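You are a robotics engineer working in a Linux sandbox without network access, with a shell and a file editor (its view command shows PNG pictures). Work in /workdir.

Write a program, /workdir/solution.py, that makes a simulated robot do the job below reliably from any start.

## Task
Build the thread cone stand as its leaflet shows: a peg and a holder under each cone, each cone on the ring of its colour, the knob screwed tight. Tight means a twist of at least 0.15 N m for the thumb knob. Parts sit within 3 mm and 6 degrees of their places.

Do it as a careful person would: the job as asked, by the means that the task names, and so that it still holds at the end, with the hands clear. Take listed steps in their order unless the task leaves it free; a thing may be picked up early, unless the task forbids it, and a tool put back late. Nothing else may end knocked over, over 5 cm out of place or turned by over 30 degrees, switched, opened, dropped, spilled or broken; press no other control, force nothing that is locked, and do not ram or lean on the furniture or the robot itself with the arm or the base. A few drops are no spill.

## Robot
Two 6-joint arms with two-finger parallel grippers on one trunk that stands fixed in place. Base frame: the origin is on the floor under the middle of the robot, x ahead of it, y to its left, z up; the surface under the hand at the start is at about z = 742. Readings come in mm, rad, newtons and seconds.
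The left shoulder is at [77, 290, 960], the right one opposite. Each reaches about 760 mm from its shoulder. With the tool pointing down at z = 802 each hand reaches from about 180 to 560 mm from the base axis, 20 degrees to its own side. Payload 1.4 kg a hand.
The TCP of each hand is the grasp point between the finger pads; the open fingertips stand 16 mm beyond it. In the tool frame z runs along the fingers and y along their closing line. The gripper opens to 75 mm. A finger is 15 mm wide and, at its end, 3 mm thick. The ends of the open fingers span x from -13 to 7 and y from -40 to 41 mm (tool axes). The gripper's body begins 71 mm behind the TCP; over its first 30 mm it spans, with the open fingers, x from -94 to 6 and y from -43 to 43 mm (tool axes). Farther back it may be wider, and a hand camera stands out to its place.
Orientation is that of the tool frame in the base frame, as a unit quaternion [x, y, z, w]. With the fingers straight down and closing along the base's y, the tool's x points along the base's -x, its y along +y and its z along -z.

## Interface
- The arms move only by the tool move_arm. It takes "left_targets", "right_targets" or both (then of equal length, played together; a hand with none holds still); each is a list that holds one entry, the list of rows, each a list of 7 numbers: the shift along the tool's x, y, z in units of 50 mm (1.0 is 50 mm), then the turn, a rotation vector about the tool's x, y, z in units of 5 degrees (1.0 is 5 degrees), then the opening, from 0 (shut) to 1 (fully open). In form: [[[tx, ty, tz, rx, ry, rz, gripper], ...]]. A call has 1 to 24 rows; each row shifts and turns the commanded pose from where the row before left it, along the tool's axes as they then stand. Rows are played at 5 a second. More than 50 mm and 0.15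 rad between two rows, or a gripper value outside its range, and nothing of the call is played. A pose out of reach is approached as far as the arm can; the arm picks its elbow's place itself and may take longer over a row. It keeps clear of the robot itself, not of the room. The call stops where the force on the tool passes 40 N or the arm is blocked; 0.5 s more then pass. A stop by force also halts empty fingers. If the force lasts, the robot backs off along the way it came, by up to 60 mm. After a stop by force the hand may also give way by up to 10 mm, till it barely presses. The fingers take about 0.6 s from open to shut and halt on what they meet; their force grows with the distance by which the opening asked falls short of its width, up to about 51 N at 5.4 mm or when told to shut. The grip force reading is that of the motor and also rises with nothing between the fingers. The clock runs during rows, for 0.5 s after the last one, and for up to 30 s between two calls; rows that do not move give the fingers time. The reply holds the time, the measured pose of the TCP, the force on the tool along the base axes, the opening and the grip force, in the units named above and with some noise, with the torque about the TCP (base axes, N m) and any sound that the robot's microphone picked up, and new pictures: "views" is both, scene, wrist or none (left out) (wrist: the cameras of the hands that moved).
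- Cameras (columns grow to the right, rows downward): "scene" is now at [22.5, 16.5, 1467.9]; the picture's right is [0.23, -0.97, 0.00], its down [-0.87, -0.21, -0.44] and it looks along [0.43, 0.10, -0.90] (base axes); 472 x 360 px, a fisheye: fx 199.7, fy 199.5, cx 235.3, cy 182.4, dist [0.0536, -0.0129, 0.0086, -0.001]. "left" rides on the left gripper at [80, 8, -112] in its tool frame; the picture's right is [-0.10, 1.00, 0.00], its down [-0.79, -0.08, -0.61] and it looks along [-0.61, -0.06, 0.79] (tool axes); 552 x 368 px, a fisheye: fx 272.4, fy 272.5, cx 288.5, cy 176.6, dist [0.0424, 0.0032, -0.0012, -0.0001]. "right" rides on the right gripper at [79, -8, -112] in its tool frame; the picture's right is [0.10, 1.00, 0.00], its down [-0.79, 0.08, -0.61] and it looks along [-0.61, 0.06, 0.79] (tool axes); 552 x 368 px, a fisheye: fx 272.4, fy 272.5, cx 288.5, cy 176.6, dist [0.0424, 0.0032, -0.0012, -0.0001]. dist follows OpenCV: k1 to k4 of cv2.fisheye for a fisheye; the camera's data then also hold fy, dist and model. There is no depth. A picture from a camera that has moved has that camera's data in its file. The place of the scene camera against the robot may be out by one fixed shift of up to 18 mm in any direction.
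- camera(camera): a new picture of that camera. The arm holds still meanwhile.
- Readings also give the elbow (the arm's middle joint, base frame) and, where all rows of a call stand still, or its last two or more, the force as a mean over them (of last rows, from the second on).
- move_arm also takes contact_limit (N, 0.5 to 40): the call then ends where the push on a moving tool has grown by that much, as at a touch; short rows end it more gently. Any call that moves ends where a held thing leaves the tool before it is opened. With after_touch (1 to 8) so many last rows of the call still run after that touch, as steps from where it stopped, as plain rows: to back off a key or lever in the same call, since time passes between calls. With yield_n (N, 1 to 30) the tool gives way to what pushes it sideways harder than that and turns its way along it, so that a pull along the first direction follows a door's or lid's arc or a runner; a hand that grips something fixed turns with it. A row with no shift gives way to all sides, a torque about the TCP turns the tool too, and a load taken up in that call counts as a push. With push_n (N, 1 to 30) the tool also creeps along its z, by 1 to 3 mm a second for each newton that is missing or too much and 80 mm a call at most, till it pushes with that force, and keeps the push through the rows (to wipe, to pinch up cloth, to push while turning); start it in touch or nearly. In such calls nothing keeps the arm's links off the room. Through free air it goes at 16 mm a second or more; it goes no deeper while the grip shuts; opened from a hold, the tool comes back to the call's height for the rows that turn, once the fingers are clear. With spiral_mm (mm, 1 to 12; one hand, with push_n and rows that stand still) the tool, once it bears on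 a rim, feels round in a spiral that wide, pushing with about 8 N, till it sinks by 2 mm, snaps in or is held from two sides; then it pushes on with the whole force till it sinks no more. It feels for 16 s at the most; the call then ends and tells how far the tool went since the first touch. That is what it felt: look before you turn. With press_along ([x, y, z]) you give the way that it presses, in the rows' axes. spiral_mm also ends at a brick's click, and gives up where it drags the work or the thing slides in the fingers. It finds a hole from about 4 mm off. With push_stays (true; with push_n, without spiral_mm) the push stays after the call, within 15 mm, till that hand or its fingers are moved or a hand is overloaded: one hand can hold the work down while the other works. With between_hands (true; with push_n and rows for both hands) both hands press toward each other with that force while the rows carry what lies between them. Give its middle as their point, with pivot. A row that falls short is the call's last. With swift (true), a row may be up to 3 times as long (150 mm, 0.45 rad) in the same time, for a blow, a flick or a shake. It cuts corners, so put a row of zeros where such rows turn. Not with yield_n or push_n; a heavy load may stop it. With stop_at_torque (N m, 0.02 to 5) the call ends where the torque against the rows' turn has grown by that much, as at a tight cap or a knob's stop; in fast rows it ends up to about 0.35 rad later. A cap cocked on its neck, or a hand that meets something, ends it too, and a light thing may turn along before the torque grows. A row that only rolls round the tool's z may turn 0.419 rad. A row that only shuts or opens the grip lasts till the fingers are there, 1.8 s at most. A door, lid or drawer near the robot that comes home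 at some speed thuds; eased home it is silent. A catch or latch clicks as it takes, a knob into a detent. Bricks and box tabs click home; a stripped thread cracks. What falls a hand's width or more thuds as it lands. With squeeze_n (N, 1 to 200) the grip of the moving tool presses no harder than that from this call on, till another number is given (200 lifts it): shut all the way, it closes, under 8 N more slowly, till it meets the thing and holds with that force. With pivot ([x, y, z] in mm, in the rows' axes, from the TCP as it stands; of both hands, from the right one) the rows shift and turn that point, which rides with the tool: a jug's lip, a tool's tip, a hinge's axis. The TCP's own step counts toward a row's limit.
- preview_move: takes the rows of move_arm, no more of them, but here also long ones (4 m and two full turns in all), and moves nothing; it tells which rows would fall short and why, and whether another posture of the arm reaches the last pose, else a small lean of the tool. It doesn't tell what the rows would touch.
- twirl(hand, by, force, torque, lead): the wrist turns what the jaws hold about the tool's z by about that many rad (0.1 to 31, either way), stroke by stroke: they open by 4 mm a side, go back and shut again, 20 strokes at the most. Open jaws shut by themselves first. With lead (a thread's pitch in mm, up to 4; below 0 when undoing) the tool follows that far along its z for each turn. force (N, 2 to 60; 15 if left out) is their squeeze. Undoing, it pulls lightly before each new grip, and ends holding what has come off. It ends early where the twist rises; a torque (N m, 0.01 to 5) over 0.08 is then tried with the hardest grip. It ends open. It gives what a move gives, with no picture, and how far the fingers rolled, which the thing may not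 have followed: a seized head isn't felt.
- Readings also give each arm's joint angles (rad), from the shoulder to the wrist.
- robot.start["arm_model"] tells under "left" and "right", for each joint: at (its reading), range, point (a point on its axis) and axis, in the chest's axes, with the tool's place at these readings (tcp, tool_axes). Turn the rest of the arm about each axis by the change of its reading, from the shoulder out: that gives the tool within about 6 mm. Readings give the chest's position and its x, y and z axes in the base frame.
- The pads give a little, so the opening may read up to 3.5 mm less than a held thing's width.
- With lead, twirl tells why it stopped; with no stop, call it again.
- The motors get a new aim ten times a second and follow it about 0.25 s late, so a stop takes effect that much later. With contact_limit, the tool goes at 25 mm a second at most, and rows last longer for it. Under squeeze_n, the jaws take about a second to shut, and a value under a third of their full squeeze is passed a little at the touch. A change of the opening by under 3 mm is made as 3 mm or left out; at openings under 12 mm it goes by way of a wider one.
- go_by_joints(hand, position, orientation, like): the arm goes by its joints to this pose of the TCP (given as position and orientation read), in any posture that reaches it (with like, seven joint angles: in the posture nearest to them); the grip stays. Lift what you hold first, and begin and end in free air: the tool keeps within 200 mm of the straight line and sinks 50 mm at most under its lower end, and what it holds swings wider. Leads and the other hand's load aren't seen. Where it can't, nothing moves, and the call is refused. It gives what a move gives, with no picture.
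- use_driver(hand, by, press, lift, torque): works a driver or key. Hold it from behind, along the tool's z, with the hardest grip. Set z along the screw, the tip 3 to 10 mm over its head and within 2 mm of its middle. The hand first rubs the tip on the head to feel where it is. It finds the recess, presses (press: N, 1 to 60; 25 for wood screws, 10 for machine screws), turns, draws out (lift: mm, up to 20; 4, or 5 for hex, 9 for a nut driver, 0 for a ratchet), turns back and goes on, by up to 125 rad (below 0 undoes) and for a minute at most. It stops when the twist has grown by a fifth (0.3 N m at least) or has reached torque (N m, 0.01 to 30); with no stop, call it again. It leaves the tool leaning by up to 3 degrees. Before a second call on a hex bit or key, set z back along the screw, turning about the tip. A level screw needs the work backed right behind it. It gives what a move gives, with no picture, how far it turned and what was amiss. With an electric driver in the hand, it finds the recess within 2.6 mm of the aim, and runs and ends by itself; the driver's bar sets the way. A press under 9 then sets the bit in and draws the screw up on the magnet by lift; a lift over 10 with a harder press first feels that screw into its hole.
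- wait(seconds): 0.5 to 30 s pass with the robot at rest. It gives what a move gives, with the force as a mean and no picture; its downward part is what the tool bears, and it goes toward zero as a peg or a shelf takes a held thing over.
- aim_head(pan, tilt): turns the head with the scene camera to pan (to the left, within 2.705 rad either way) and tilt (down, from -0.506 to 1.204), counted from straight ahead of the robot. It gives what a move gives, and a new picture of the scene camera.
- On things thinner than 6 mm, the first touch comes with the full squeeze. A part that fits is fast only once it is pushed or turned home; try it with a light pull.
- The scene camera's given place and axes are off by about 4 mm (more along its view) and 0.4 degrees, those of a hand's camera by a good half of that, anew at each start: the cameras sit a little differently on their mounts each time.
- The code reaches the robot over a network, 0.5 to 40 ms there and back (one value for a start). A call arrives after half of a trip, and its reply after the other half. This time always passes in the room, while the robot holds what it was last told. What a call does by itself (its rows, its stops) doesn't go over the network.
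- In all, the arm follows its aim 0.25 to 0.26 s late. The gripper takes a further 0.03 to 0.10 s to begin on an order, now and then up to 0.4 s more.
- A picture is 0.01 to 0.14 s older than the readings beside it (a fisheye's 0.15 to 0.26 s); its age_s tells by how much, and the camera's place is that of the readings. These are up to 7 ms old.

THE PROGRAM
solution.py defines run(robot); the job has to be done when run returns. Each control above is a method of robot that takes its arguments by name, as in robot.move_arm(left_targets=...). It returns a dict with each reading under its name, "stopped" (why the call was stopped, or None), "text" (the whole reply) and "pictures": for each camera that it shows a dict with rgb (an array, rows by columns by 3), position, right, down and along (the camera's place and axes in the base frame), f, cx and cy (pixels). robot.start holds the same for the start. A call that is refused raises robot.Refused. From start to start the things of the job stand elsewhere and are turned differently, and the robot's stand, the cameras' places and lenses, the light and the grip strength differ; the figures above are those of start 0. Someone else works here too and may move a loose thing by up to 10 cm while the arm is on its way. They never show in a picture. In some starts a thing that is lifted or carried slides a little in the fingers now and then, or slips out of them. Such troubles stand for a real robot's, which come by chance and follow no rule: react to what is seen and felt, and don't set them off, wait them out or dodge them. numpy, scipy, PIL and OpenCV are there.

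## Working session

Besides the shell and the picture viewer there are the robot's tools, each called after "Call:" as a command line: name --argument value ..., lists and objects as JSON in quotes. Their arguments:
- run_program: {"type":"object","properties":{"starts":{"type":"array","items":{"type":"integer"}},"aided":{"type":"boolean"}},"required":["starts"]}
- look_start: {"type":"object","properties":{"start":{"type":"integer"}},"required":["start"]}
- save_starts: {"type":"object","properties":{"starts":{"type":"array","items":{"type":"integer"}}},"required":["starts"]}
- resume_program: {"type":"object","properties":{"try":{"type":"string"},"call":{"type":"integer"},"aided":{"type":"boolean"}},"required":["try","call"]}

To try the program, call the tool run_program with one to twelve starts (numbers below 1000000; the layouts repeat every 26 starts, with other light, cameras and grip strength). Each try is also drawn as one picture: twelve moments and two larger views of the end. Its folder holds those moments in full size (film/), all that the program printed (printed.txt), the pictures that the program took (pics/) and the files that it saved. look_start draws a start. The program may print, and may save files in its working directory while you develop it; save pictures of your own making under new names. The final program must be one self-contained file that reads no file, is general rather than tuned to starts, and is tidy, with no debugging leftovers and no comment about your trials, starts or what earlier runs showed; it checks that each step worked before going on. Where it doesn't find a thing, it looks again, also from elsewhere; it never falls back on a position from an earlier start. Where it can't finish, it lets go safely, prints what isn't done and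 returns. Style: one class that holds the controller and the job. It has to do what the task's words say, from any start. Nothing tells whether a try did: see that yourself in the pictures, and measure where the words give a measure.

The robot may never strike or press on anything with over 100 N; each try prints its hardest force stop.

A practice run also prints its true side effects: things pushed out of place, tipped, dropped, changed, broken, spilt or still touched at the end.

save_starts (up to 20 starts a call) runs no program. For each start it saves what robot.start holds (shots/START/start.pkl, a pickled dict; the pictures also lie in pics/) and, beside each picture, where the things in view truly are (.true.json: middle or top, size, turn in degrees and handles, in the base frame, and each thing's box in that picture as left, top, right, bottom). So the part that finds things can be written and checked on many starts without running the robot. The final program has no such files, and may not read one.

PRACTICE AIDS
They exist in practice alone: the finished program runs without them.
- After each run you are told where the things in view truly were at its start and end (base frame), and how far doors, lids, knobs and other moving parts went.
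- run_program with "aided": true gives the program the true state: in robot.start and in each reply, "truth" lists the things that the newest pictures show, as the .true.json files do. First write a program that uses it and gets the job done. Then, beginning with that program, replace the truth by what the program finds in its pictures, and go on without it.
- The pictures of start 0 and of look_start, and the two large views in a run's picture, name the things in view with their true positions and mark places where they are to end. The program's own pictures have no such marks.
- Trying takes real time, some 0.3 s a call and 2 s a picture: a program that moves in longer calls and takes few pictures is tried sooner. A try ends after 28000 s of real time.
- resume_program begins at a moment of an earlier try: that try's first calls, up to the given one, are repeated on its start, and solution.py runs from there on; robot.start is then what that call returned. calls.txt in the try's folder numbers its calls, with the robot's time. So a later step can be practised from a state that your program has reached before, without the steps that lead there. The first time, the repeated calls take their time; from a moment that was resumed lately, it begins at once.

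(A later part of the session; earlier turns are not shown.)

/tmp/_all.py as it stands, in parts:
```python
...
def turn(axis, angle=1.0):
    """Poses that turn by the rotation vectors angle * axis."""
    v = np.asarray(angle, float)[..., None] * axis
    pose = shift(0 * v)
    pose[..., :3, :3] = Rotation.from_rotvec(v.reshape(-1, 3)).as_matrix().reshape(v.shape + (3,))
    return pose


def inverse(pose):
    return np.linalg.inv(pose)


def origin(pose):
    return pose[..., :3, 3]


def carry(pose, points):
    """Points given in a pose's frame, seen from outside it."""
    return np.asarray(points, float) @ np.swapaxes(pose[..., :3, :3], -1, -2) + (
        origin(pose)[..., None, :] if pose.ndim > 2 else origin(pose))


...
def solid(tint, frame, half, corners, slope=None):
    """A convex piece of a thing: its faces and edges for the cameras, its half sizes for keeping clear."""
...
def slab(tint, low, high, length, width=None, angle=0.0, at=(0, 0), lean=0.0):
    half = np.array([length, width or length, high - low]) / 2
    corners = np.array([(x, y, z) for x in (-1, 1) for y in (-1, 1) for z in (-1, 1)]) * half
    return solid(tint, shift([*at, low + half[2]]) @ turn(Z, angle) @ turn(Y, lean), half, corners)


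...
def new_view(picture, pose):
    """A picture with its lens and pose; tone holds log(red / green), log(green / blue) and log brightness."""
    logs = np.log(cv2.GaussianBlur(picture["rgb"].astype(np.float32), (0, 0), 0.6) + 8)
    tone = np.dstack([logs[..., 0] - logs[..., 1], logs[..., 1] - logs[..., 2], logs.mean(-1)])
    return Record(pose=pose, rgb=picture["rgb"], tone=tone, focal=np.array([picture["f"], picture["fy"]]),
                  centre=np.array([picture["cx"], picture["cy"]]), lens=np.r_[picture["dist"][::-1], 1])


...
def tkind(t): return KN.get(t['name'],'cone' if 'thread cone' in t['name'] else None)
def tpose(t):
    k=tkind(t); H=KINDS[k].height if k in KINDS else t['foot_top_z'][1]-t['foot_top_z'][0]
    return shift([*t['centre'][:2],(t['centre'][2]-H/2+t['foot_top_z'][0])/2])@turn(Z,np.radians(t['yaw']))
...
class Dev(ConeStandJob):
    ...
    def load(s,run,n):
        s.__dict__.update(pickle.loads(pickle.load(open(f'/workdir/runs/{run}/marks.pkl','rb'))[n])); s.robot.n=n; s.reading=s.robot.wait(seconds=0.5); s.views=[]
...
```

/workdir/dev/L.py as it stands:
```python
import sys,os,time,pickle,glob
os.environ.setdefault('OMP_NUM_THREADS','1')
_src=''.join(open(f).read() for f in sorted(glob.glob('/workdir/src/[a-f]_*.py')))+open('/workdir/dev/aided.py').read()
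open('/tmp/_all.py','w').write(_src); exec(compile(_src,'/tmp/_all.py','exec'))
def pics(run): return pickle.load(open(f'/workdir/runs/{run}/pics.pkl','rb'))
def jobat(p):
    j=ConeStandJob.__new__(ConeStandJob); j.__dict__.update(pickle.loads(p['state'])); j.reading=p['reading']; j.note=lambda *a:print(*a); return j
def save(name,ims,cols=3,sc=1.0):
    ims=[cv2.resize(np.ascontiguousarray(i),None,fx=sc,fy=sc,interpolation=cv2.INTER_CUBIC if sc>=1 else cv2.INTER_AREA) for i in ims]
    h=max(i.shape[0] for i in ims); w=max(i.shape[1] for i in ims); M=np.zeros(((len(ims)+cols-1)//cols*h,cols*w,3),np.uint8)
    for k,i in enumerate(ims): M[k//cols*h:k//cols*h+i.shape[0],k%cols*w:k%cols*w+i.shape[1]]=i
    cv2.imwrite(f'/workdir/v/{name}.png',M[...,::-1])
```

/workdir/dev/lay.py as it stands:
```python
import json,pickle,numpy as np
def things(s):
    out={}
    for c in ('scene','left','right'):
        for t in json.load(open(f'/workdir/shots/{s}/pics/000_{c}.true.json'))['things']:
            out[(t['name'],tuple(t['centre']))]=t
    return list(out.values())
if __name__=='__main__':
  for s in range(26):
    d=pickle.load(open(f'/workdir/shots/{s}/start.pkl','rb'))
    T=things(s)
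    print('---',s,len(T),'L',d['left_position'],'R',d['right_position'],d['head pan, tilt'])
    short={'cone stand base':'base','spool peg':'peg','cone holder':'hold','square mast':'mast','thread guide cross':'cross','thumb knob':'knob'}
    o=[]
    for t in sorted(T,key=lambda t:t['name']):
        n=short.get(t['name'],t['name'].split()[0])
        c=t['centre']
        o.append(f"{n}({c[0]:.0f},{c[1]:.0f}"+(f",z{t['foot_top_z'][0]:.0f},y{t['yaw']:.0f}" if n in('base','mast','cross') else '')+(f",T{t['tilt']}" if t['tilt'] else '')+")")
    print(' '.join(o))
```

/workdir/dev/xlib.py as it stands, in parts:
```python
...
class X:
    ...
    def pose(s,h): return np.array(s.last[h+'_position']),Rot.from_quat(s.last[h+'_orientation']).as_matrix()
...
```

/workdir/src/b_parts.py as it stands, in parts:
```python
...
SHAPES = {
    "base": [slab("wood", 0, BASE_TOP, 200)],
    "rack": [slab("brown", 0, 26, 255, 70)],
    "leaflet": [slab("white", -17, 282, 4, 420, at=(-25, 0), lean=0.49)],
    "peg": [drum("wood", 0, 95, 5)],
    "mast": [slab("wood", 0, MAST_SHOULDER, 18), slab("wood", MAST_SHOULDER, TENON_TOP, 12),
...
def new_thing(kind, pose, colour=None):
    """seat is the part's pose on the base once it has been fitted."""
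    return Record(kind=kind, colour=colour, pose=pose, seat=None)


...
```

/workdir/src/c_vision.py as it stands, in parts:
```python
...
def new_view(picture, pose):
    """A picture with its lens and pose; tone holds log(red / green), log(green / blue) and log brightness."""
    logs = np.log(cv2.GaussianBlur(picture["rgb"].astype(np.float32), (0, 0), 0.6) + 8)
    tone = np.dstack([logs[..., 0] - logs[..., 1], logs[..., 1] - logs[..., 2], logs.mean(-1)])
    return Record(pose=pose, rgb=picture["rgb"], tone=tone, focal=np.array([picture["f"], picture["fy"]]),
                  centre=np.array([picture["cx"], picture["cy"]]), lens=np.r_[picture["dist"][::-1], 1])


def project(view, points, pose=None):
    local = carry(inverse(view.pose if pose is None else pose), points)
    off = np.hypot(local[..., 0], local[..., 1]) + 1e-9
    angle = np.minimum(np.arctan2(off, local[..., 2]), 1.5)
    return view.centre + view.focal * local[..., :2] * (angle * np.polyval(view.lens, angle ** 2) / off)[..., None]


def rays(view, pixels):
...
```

View /workdir/start0/pics/000_scene.png

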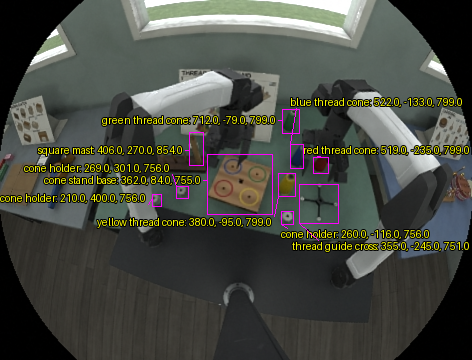

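```bash
cd /workdir; python dev/lay.py | cut -c1-420
```

```text
--- 0 16 L [314.1, 118.2, 966.5] R [309.4, -125.7, 1005.4] [0.236, 1.115]
blue(522,-133) hold(269,301) hold(210,400) hold(260,-116) hold(488,326) base(362,84,z742,y-97) green(712,-79) red(519,-235) peg(369,466) peg(379,417) peg(388,368) peg(397,319) mast(406,270,z748,y-80) cross(355,-245,z742,y-42) knob(507,261) yellow(380,-95)
--- 1 16 L [309.6, 372.6, 960.8] R [251.7, -304.5, 962.7] [-0.335, 0.887]
blue(376,-504) hold(301,113) hold(274,-45) hold(275,-119) hold(623,80) base(493,-108,z737,y0) green(489,-406) red(478,-281) peg(536,248) peg(526,199) peg(515,150) peg(505,101) mast(495,52,z743,y-102) cross(305,-378,z737,y-180) knob(494,318) yellow(283,-241)
--- 2 16 L [289.3, 415.7, 956.0] R [275.4, -187.7, 1020.9] [0.222, 1.201]
blue(448,-347) hold(300,184) hold(309,2) hold(377,121) hold(650,278) base(511,-31,z732,y-179) green(305,-135) red(561,-337) peg(528,335) peg(529,285) peg(530,235) peg(531,185) mast(532,135,z738,y-89) cross(321,-353,z732,y-163) knob(389,376) yellow(505,-196)
--- 3 16 L [315.7, 347.4, 957.9] R [273.0, -284.4, 1021.3] [-0.37, 1.178]
blue(237,-203) hold(516,198) hold(322,41) hold(316,-215) hold(346,-57) base(473,-258,z733,y-102) green(443,-441) red(543,-440) peg(528,88) peg(503,44) peg(478,1) peg(453,-42) mast(428,-86,z739,y-120) cross(260,-507,z733,y-19) knob(603,48) yellow(240,-308)
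--- 4 16 L [296.2, 404.9, 984.2] R [322.5, -266.3, 984.1] [-0.18, 0.899]
blue(614,-187) hold(273,8) hold(306,270) hold(561,437) hold(350,144) base(431,-35,z738,y-83) green(370,-379) red(592,-293) peg(406,361) peg(412,312) peg(418,262) peg(424,212) mast(430,163,z744,y-83) cross(361,-247,z738,y81) knob(538,221) yellow(495,-231)
--- 5 16 L [313.2, 356.7, 955.1] R [269.1, -351.7, 1011.7] [-0.262, 1.201]
blue(254,-264) hold(635,-1) hold(422,119) hold(463,236) hold(638,95) base(429,-140,z731,y166) green(392,-543) red(530,-328) peg(592,228) peg(580,179) peg(569,130) peg(557,81) mast(546,33,z737,y-103) cross(397,-333,z731,y154) knob(358,171) yellow(570,-239)
--- 6 16 L [314.2, 354.7, 986.9] R [261.4, -294.5, 968.1] [0.154, 1.201]
blue(527,-309) hold(573,369) hold(335,185) hold(612,138) hold(662,258) base(418,-70,z743,y160) green(411,-368) red(351,-485) peg(533,296) peg(526,246) peg(520,196) peg(513,147) mast(506,97,z749,y-98) cross(299,-297,z743,y8) knob(430,184) yellow(520,-457)
--- 7 16 L [307.9, 373.5, 967.4] R [330.5, -350.4, 998.9] [0.211, 0.836]
blue(556,-147) hold(556,20) hold(483,187) hold(215,298) hold(498,298) base(357,-13,z745,y-78) green(335,-373) red(442,-281) peg(358,346) peg(369,297) peg(379,248) peg(390,199) mast(401,151,z751,y-78) cross(297,-218,z745,y101) knob(189,41) yellow(538,-369)
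--- 8 16 L [303.1, 387.3, 955.8] R [316.9, -237.4, 991.3] [-0.108, 0.981]
blue(646,-355) hold(577,-82) hold(354,287) hold(588,-188) hold(229,-96) base(389,-79,z732,y-90) green(411,-309) red(528,-456) peg(604,298) peg(591,250) peg(579,202) peg(567,153) mast(554,105,z738,y-104) cross(277,-309,z732,y-20) knob(367,383) yellow(573,-269)
--- 9 16 L [315.1, 353.9, 965.6] R [241.2, -344.1, 967.6] [-0.293, 0.684]
blue(600,-185) hold(433,182) hold(440,280) hold(432,21) hold(532,338) base(401,-171,z742,y-16) green(522,-451) red(384,-531) peg(645,143) peg(624,97) peg(604,52) peg(583,6) mast(563,-39,z748,y-114) cross(274,-429,z742,y-175) knob(392,117) yellow(549,-293)
--- 10 16 L [293.6, 414.7, 987.4] R [353.7, -238.2, 965.6] [0.353, 1.201]
blue(567,-194) hold(257,163) hold(399,144) hold(281,-72) hold(561,453) base(466,-17,z740,y-169) green(270,-163) red(462,-278) peg(507,349) peg(510,299) peg(513,249) peg(516,199) mast(518,149,z746,y-87) cross(323,-297,z740,y16) knob(639,277) yellow(476,-368)
--- 11 16 L [295.5, 407.3, 983.5] R [365.1, -234.2, 963.3] [0.291, 0.855]
blue(516,-307) hold(199,-25) hold(378,456) hold(508,-90) hold(253,391) base(361,4,z740,y-100) green(326,-207) red(414,-310) peg(479,349) peg(477,299) peg(475,249) peg(473,199) mast(470,149,z746,y-93) cross(205,-199,z740,y-7) knob(388,278) yellow(419,-182)
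--- 12 16 L [276.3, 188.1, 1016.4] R [311.6, -120.1, 974.0] [0.162, 0.735]
blue(604,-41) hold(291,157) hold(369,249) hold(261,486) hold(493,576) base(501,111,z749,y-78) green(323,20) red(660,-137) peg(441,465) peg(456,417) peg(471,370) peg(487,322) mast(502,275,z755,y-72) cross(388,-140,z749,y51) knob(291,299) yellow(512,-46)
--- 13 16 L [254.7, 472.6, 973.9] R [261.6, -76.3, 1020.2] [0.206, 1.016]
blue(616,-68) hold(298,300) hold(396,234) hold(557,266) hold(254,459) base(379,25,z749,y-167) green(537,-127) red(555,104) peg(458,524) peg(466,475) peg(474,425) peg(482,376) mast(490,327,z755,y-81) cross(380,-184,z749,y-164) knob(349,372) yellow(696,-178)
--- 14 16 L [314.7, 347.6, 956.6] R [312.4, -386.8, 961.0] [-0.312, 1.047]
blue(583,-333) hold(616,16) hold(386,276) hold(432,160) hold(483,-232) base(335,-109,z735,y-5) green(466,-508) red(420,-330) peg(541,122) peg(532,73) peg(524,23) peg(515,-26) mast(507,-75,z741,y-100) cross(260,-352,z735,y16) knob(330,213) yellow(375,-445)
--- 15 16 L [298.0, 150.1, 977.6] R [252.3, -99.7, 1012.0] [0.429, 0.791]
blue(569,-225) hold(316,235) hold(321,161) hold(271,453) base(503,52,z732,y-176) green(586,-113) peg(449,308) red(300,-56) peg(427,408) peg(438,359) peg(449,310) peg(459,261) mast(470,212,z738,y-78) cross(397,-215,z732,y-135) knob(318,351) yellow(285,52)
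--- 16 16 L [267.7, 457.9, 955.3] R [348.0, -186.8, 955.9] [0.038, 1.091]
blue(589,-85) hold(293,22) hold(428,223) hold(258,333) hold(312,250) base(447,59,z732,y-82) green(704,-228) red(581,-252) peg(486,421) peg(493,372) peg(499,322) peg(505,273) mast(512,223,z738,y-83) cross(447,-297,z732,y-164) knob(560,436) yellow(312,-103)
--- 17 16 L [271.8, 453.4, 960.2] R [255.4, -96.8, 1014.1] [-0.333, 1.201]
blue(273,-47) hold(334,297) hold(438,319) hold(609,8) hold(371,199) base(451,32,z737,y168) green(571,-169) red(429,-287) peg(642,389) peg(617,346) peg(592,302) peg(568,259) mast(543,215,z743,y-120) cross(296,-216,z737,y81) knob(429,443) yellow(438,-169)
--- 18 16 L [266.0, 460.2, 971.8] R [302.3, -140.4, 973.3] [0.29, 0.782]
blue(694,-265) hold(306,-109) hold(390,213) hold(314,313) hold(387,385) base(447,30,z748,y9) green(452,-348) red(633,87) peg(527,393) peg(527,343) peg(527,293) peg(527,243) mast(527,193,z754,y-90) cross(370,-243,z748,y-87) knob(428,473) yellow(628,-83)
--- 19 16 L [286.5, 422.9, 971.9] R [308.2, -246.3, 974.7] [-0.038, 1.201]
blue(528,-350) hold(409,165) hold(318,30) hold(686,347) hold(552,402) base(465,-47,z749,y82) green(555,-222) red(429,-221) peg(548,300) peg(545,250) peg(541,200) peg(538,151) mast(534,101,z755,y-94) cross(352,-349,z749,y51) knob(634,260) yellow(625,-56)
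--- 20 16 L [282.5, 432.0, 964.1] R [333.8, -208.1, 965.3] [0.456, 1.201]
blue(491,-272) hold(243,-18) hold(272,379) hold(360,381) hold(275,226) base(415,27,z741,y-92) green(592,43) red(393,-285) peg(502,379) peg(517,331) peg(531,283) peg(546,235) mast(560,187,z747,y-73) cross(283,-192,z741,y-96) knob(364,183) yellow(412,-171)
--- 21 16 L [276.6, 446.5, 955.1] R [305.6, -135.0, 957.4] [-0.112, 1.009]
blue(553,-218) hold(539,204) hold(536,320) hold(246,25) hold(351,159) base(453,-26,z732,y-91) green(699,-207) red(440,-355) peg(457,359) peg(457,309) peg(458,259) peg(458,209) mast(458,159,z738,y-90) cross(263,-215,z732,y174) knob(357,419) yellow(249,123)
--- 22 16 L [286.6, 423.6, 957.2] R [333.3, -211.6, 958.5] [0.403, 0.981]
blue(536,-154) hold(560,216) hold(236,23) hold(550,120) hold(317,312) base(388,68,z734,y-87) green(367,-133) red(486,-328) peg(463,448) peg(456,398) peg(449,349) peg(442,299) mast(435,250,z740,y-98) cross(373,-321,z734,y96) knob(223,136) yellow(278,-142)
--- 23 16 L [313.9, 353.9, 962.4] R [320.3, -423.8, 965.0] [-0.042, 0.925]
blue(240,-392) hold(389,60) hold(402,167) hold(304,27) hold(564,243) base(426,-155,z740,y77) green(328,-493) red(458,-538) peg(652,153) peg(634,106) peg(616,60) peg(598,13) mast(580,-34,z746,y-111) cross(429,-357,z740,y-173) knob(638,311) yellow(595,-171)
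--- 24 16 L [291.3, 412.9, 971.2] R [315.9, -235.7, 1004.8] [0.258, 0.829]
blue(217,-207) hold(349,196) hold(376,464) hold(399,386) hold(390,310) base(328,-39,z748,y81) green(362,-223) red(446,-251) peg(541,341) peg(545,291) peg(548,242) peg(552,192) mast(556,142,z754,y-86) cross(225,-344,z748,y-27) knob(248,288) yellow(513,-95)
--- 25 16 L [326.4, 223.6, 956.4] R [265.1, -72.1, 1005.0] [0.328, 0.784]
blue(629,114) hold(599,425) hold(242,399) hold(298,284) hold(300,465) base(457,115,z732,y-80) green(299,34) red(709,-243) peg(469,518) peg(469,468) peg(468,418) peg(467,368) mast(467,318,z738,y-91) cross(492,-113,z732,y-82) knob(385,257) yellow(620,-34)
```

```bash
cd /workdir; cat > /tmp/a.py <<'E'
exec(open('/workdir/dev/L.py').read())
P=pics('016_start11'); print(len(P),[(i,p['n'],p['cam'][0]) for i,p in enumerate(P)])
save('a',[P[i]['pic']['rgb'] for i in (0,3,15,16,17,18,31,33,35)],3,1.0)
E
python /tmp/a.py
```

```text
76 [(0, 3, 's'), (1, 6, 'l'), (2, 8, 'l'), (3, 10, 'l'), (4, 12, 'l'), (5, 14, 'l'), (6, 16, 'l'), (7, 18, 'l'), (8, 22, 'r'), (9, 24, 'r'), (10, 26, 'r'), (11, 28, 'r'), (12, 30, 'r'), (13, 32, 'r'), (14, 34, 'r'), (15, 37, 'l'), (16, 42, 'l'), (17, 50, 'l'), (18, 55, 'l'), (19, 57, 'l'), (20, 73, 'l'), (21, 75, 'l'), (22, 80, 'l'), (23, 82, 'l'), (24, 98, 'l'), (25, 100, 'l'), (26, 105, 'l'), (27, 107, 'l'), (28, 123, 'l'), (29, 125, 'l'), (30, 132, 'l'), (31, 134, 'l'), (32, 150, 'l'), (33, 152, 'l'), (34, 159, 'l'), (35, 161, 'l'), (36, 179, 'l'), (37, 181, 'l'), (38, 186, 'l'), (39, 188, 'l'), (40, 201, 'l'), (41, 205, 'r'), (42, 210, 'r'), (43, 212, 'r'), (44, 226, 'r'), (45, 230, 'l'), (46, 235, 'l'), (47, 237, 'l'), (48, 251, 'l'), (49, 255, 'r'), (50, 260, 'r'), (51, 262, 'r'), (52, 277, 'r'), (53, 279, 'r'), (54, 284, 'r'), (55, 286, 'r'), (56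, 295, 'r'), (57, 297, 'r'), (58, 302, 'r'), (59, 304, 'r'), (60, 313, 'r'), (61, 315, 'r'), (62, 320, 'r'), (63, 322, 'r'), (64, 330, 'r'), (65, 332, 'r'), (66, 337, 'r'), (67, 339, 'r'), (68, 348, 'r'), (69, 350, 'r'), (70, 355, 'r'), (71, 358, 'r'), (72, 371, 'r'), (73, 375, 'l'), (74, 380, 'l'), (75, 382, 'l')]
```

View /workdir/v/a.png

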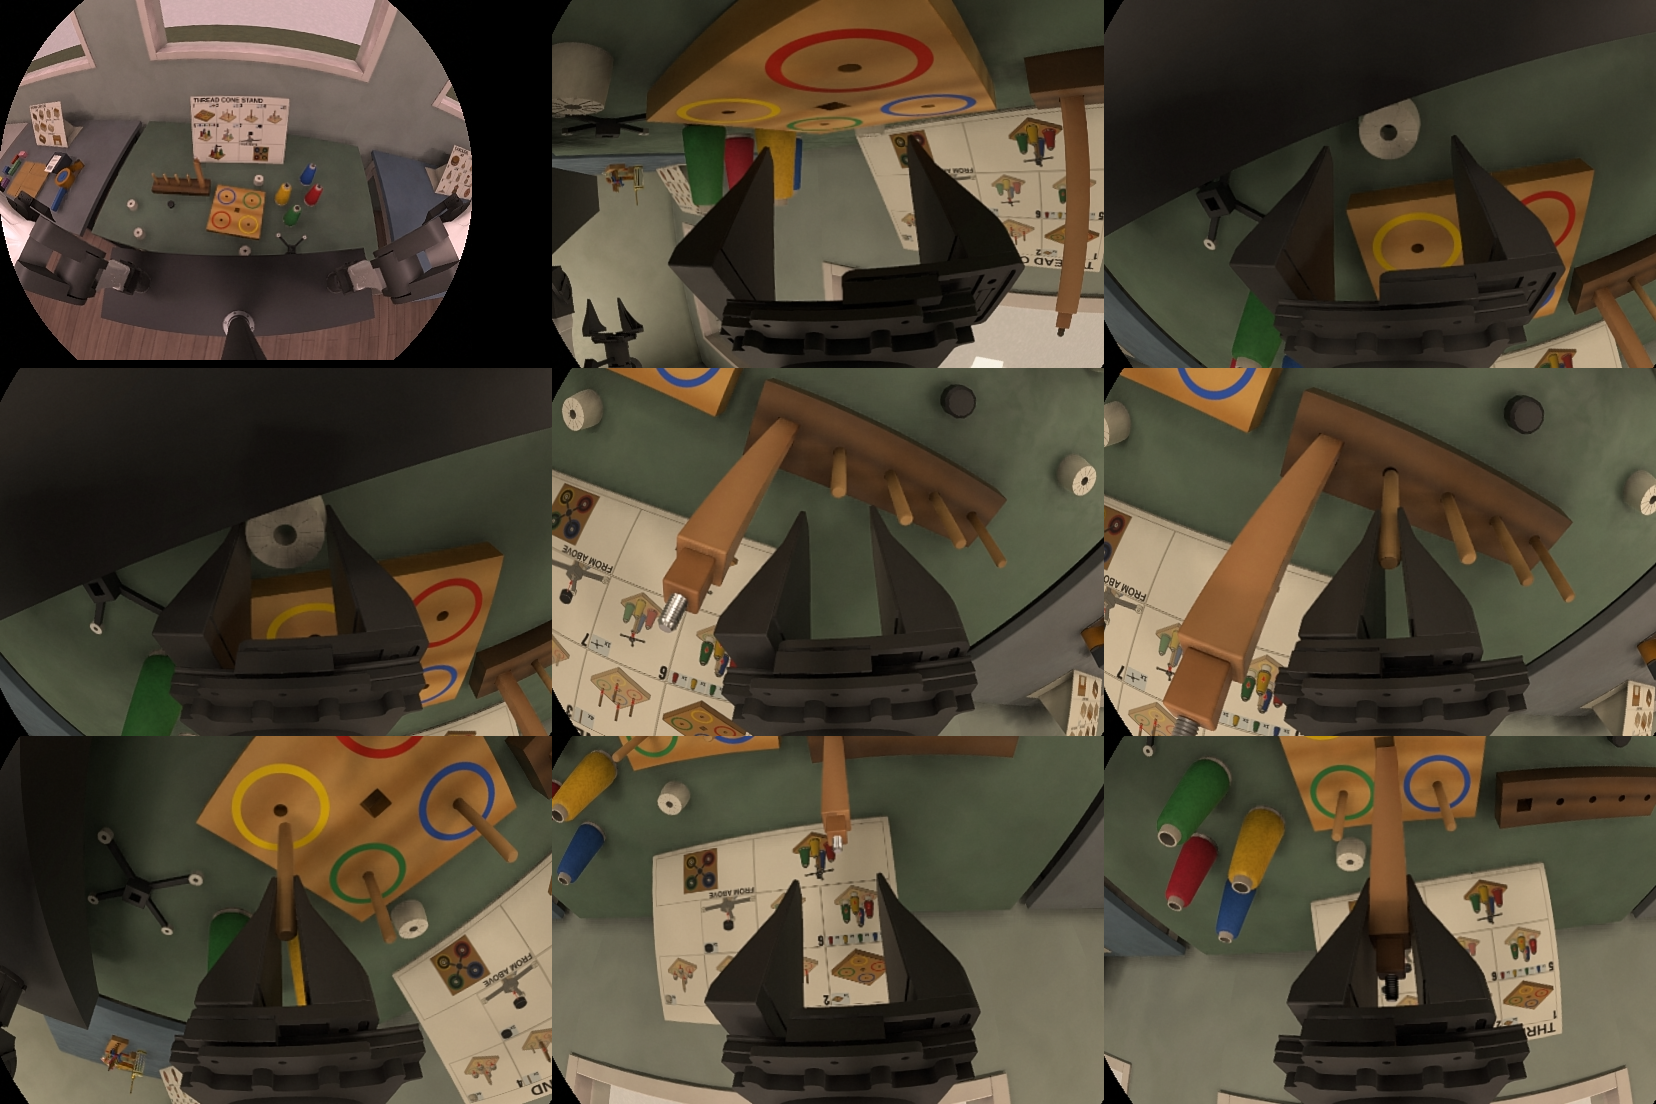

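```bash
cd /workdir; cat >> src/c_vision.py <<'E'


def depth_of(view, thing):
    """For each cell of 2 x 2 pixels, how far off the thing is seen there; endless where it isn't."""
    eye, depth = origin(view.pose), np.full(view.cells.shape[:2], np.inf, np.float32)
    for piece in thing.pieces:
        frame = thing.pose @ piece.frame
        away, radius = origin(frame) - eye, np.linalg.norm(piece.corners, axis=1).max()
        near = view.cells @ away >= (np.sqrt(away @ away - radius ** 2) if away @ away > radius ** 2 else -np.inf)
        toward = view.cells[near] @ (frame[:3, :3] @ piece.faces[:, :3].T).astype(np.float32) + 1e-9
        meets = -(piece.faces @ np.r_[carry(inverse(frame), eye), 1]).astype(np.float32) / toward
        enter, leave = np.where(toward < 0, meets, 0).max(1), np.where(toward > 0, meets, np.inf).min(1)
        depth[near] = np.minimum(depth[near], np.where(enter < leave, enter, np.inf))
    return depth
E
python - <<'E'
import re
s=open('/workdir/src/c_vision.py').read()
s=s.replace('''    return Record(pose=pose, rgb=picture["rgb"], tone=tone, focal=np.array([picture["f"], picture["fy"]]),
                  centre=np.array([picture["cx"], picture["cy"]]), lens=np.r_[picture["dist"][::-1], 1])
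''','''    view = Record(pose=pose, rgb=picture["rgb"], tone=tone, focal=np.array([picture["f"], picture["fy"]]),
                  centre=np.array([picture["cx"], picture["cy"]]), lens=np.r_[picture["dist"][::-1], 1])
    cells = np.mgrid[0.5:tone.shape[1]:2, 0.5:tone.shape[0]:2].T
    view.cells = rays(view, cells).astype(np.float32)
    return view
''')
open('/workdir/src/c_vision.py','w').write(s)
s=open('/workdir/src/b_parts.py').read()
s=s.replace("return Record(kind=kind, colour=colour, pose=pose, seat=None)","return Record(kind=kind, colour=colour, pose=pose, seat=None, pieces=SHAPES[kind])")
open('/workdir/src/b_parts.py','w').write(s)
E
cat > dev/V.py <<'E'
exec(open('/workdir/dev/L.py').read())
import json
from lay import things as laythings
def tthings(T):
    out=[]
    for t in T:
        k=tkind(t)
        if k is None: continue
        P=tpose(t)
        if k=='leaflet': P=P@turn(Z,np.pi/2)
        th=new_thing(k,P,t['name'].split()[0] if k=='cone' else None); th.t=t; out.append(th)
    return out
def wire(view,things,sc=1,img=None,col=(255,0,255)):
    if img is None: img=cv2.resize(view.rgb,None,fx=sc,fy=sc,interpolation=cv2.INTER_CUBIC)
    for th in things:
        for pc in th.pieces:
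            F=th.pose@pc.frame; eye=np.r_[carry(inverse(F),origin(view.pose)),1]
            fr=(pc.sides@eye)>0
            for e in pc.ends[fr[:,0]!=fr[:,1]]:
                n=max(2,int(np.linalg.norm(e[0]-e[1])/4))
                for u in project(view,carry(F,np.linspace(e[0],e[1],n+1)[:-1])):
                    x,y=np.round((u+.5)*sc-.5).astype(int)
                    if 0<=x<img.shape[1] and 0<=y<img.shape[0]: img[y,x]=col
    return img
def crop(img,c,r):
    return cv2.getRectSubPix(img,(2*r,2*r),(float(c[0]),float(c[1])))
E
cat > /tmp/a.py <<'E'
import sys; sys.path.insert(0,'/workdir/dev')
exec(open('/workdir/dev/V.py').read())
sz={}
for s in range(26):
    for t in laythings(s): sz.setdefault(tkind(t),set()).add(tuple(t['size']))
print(sz)
ims=[pickle.load(open(f'/workdir/shots/{s}/start.pkl','rb'))['pictures']['left']['rgb'] for s in range(24)]
save('a',ims,6,0.55)
for r in ('016_start0','016_start3','016_start11'):
    P=pics(r); print([t for t in P[0]['truth'] if tkind(t) in('rack','leaflet',None)], [ (t) for p in P for t in p['truth'] if tkind(t) in('rack','leaflet',None)][:2])
E
python /tmp/a.py | cut -c1-1500
```

```text
{'base': {(200.0, 200.0, 26.0)}, 'peg': {(10.0, 10.0, 95.0)}, 'holder': {(43.0, 43.0, 28.0)}, 'cone': {(58.0, 58.0, 114.0)}, 'mast': {(18.0, 18.0, 212.0)}, 'cross': {(118.0, 118.0, 18.0)}, 'knob': {(30.0, 30.0, 19.0)}, 'rack': {(255.0, 70.0, 26.0)}}
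[] [{'name': 'peg holder', 'centre': [388.0, 366.0, 755.0], 'size': [255.0, 70.0, 26.0], 'yaw': -80.0, 'tilt': 0, 'foot_top_z': [742.0, 768.0]}, {'name': 'peg holder', 'centre': [388.0, 366.0, 755.0], 'size': [255.0, 70.0, 26.0], 'yaw': -80.0, 'tilt': 0, 'foot_top_z': [742.0, 768.0]}]
[] [{'name': 'peg holder', 'centre': [477.0, -1.0, 746.0], 'size': [255.0, 70.0, 26.0], 'yaw': -120.0, 'tilt': 0, 'foot_top_z': [733.0, 759.0]}, {'name': 'peg holder', 'centre': [477.0, -1.0, 746.0], 'size': [255.0, 70.0, 26.0], 'yaw': -120.0, 'tilt': 0, 'foot_top_z': [733.0, 759.0]}]
[] [{'name': 'peg holder', 'centre': [474.0, 246.0, 753.0], 'size': [255.0, 70.0, 26.0], 'yaw': -92.0, 'tilt': 0, 'foot_top_z': [740.0, 766.0]}, {'name': 'peg holder', 'centre': [474.0, 246.0, 753.0], 'size': [255.0, 70.0, 26.0], 'yaw': -92.0, 'tilt': 0, 'foot_top_z': [740.0, 766.0]}]
```

View /workdir/v/a.png

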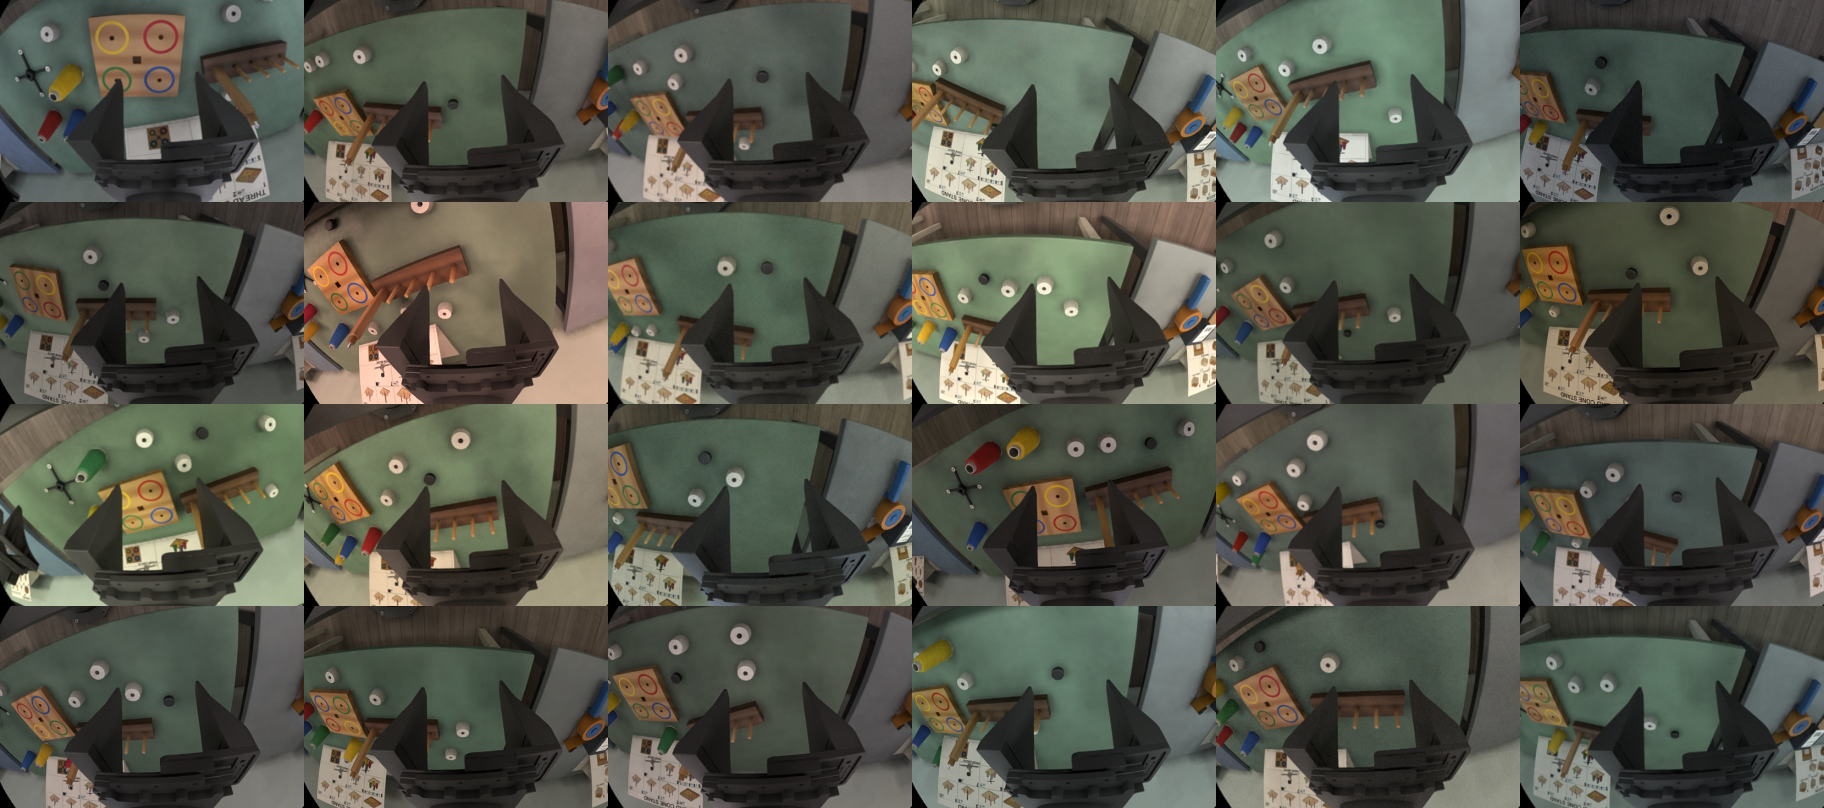

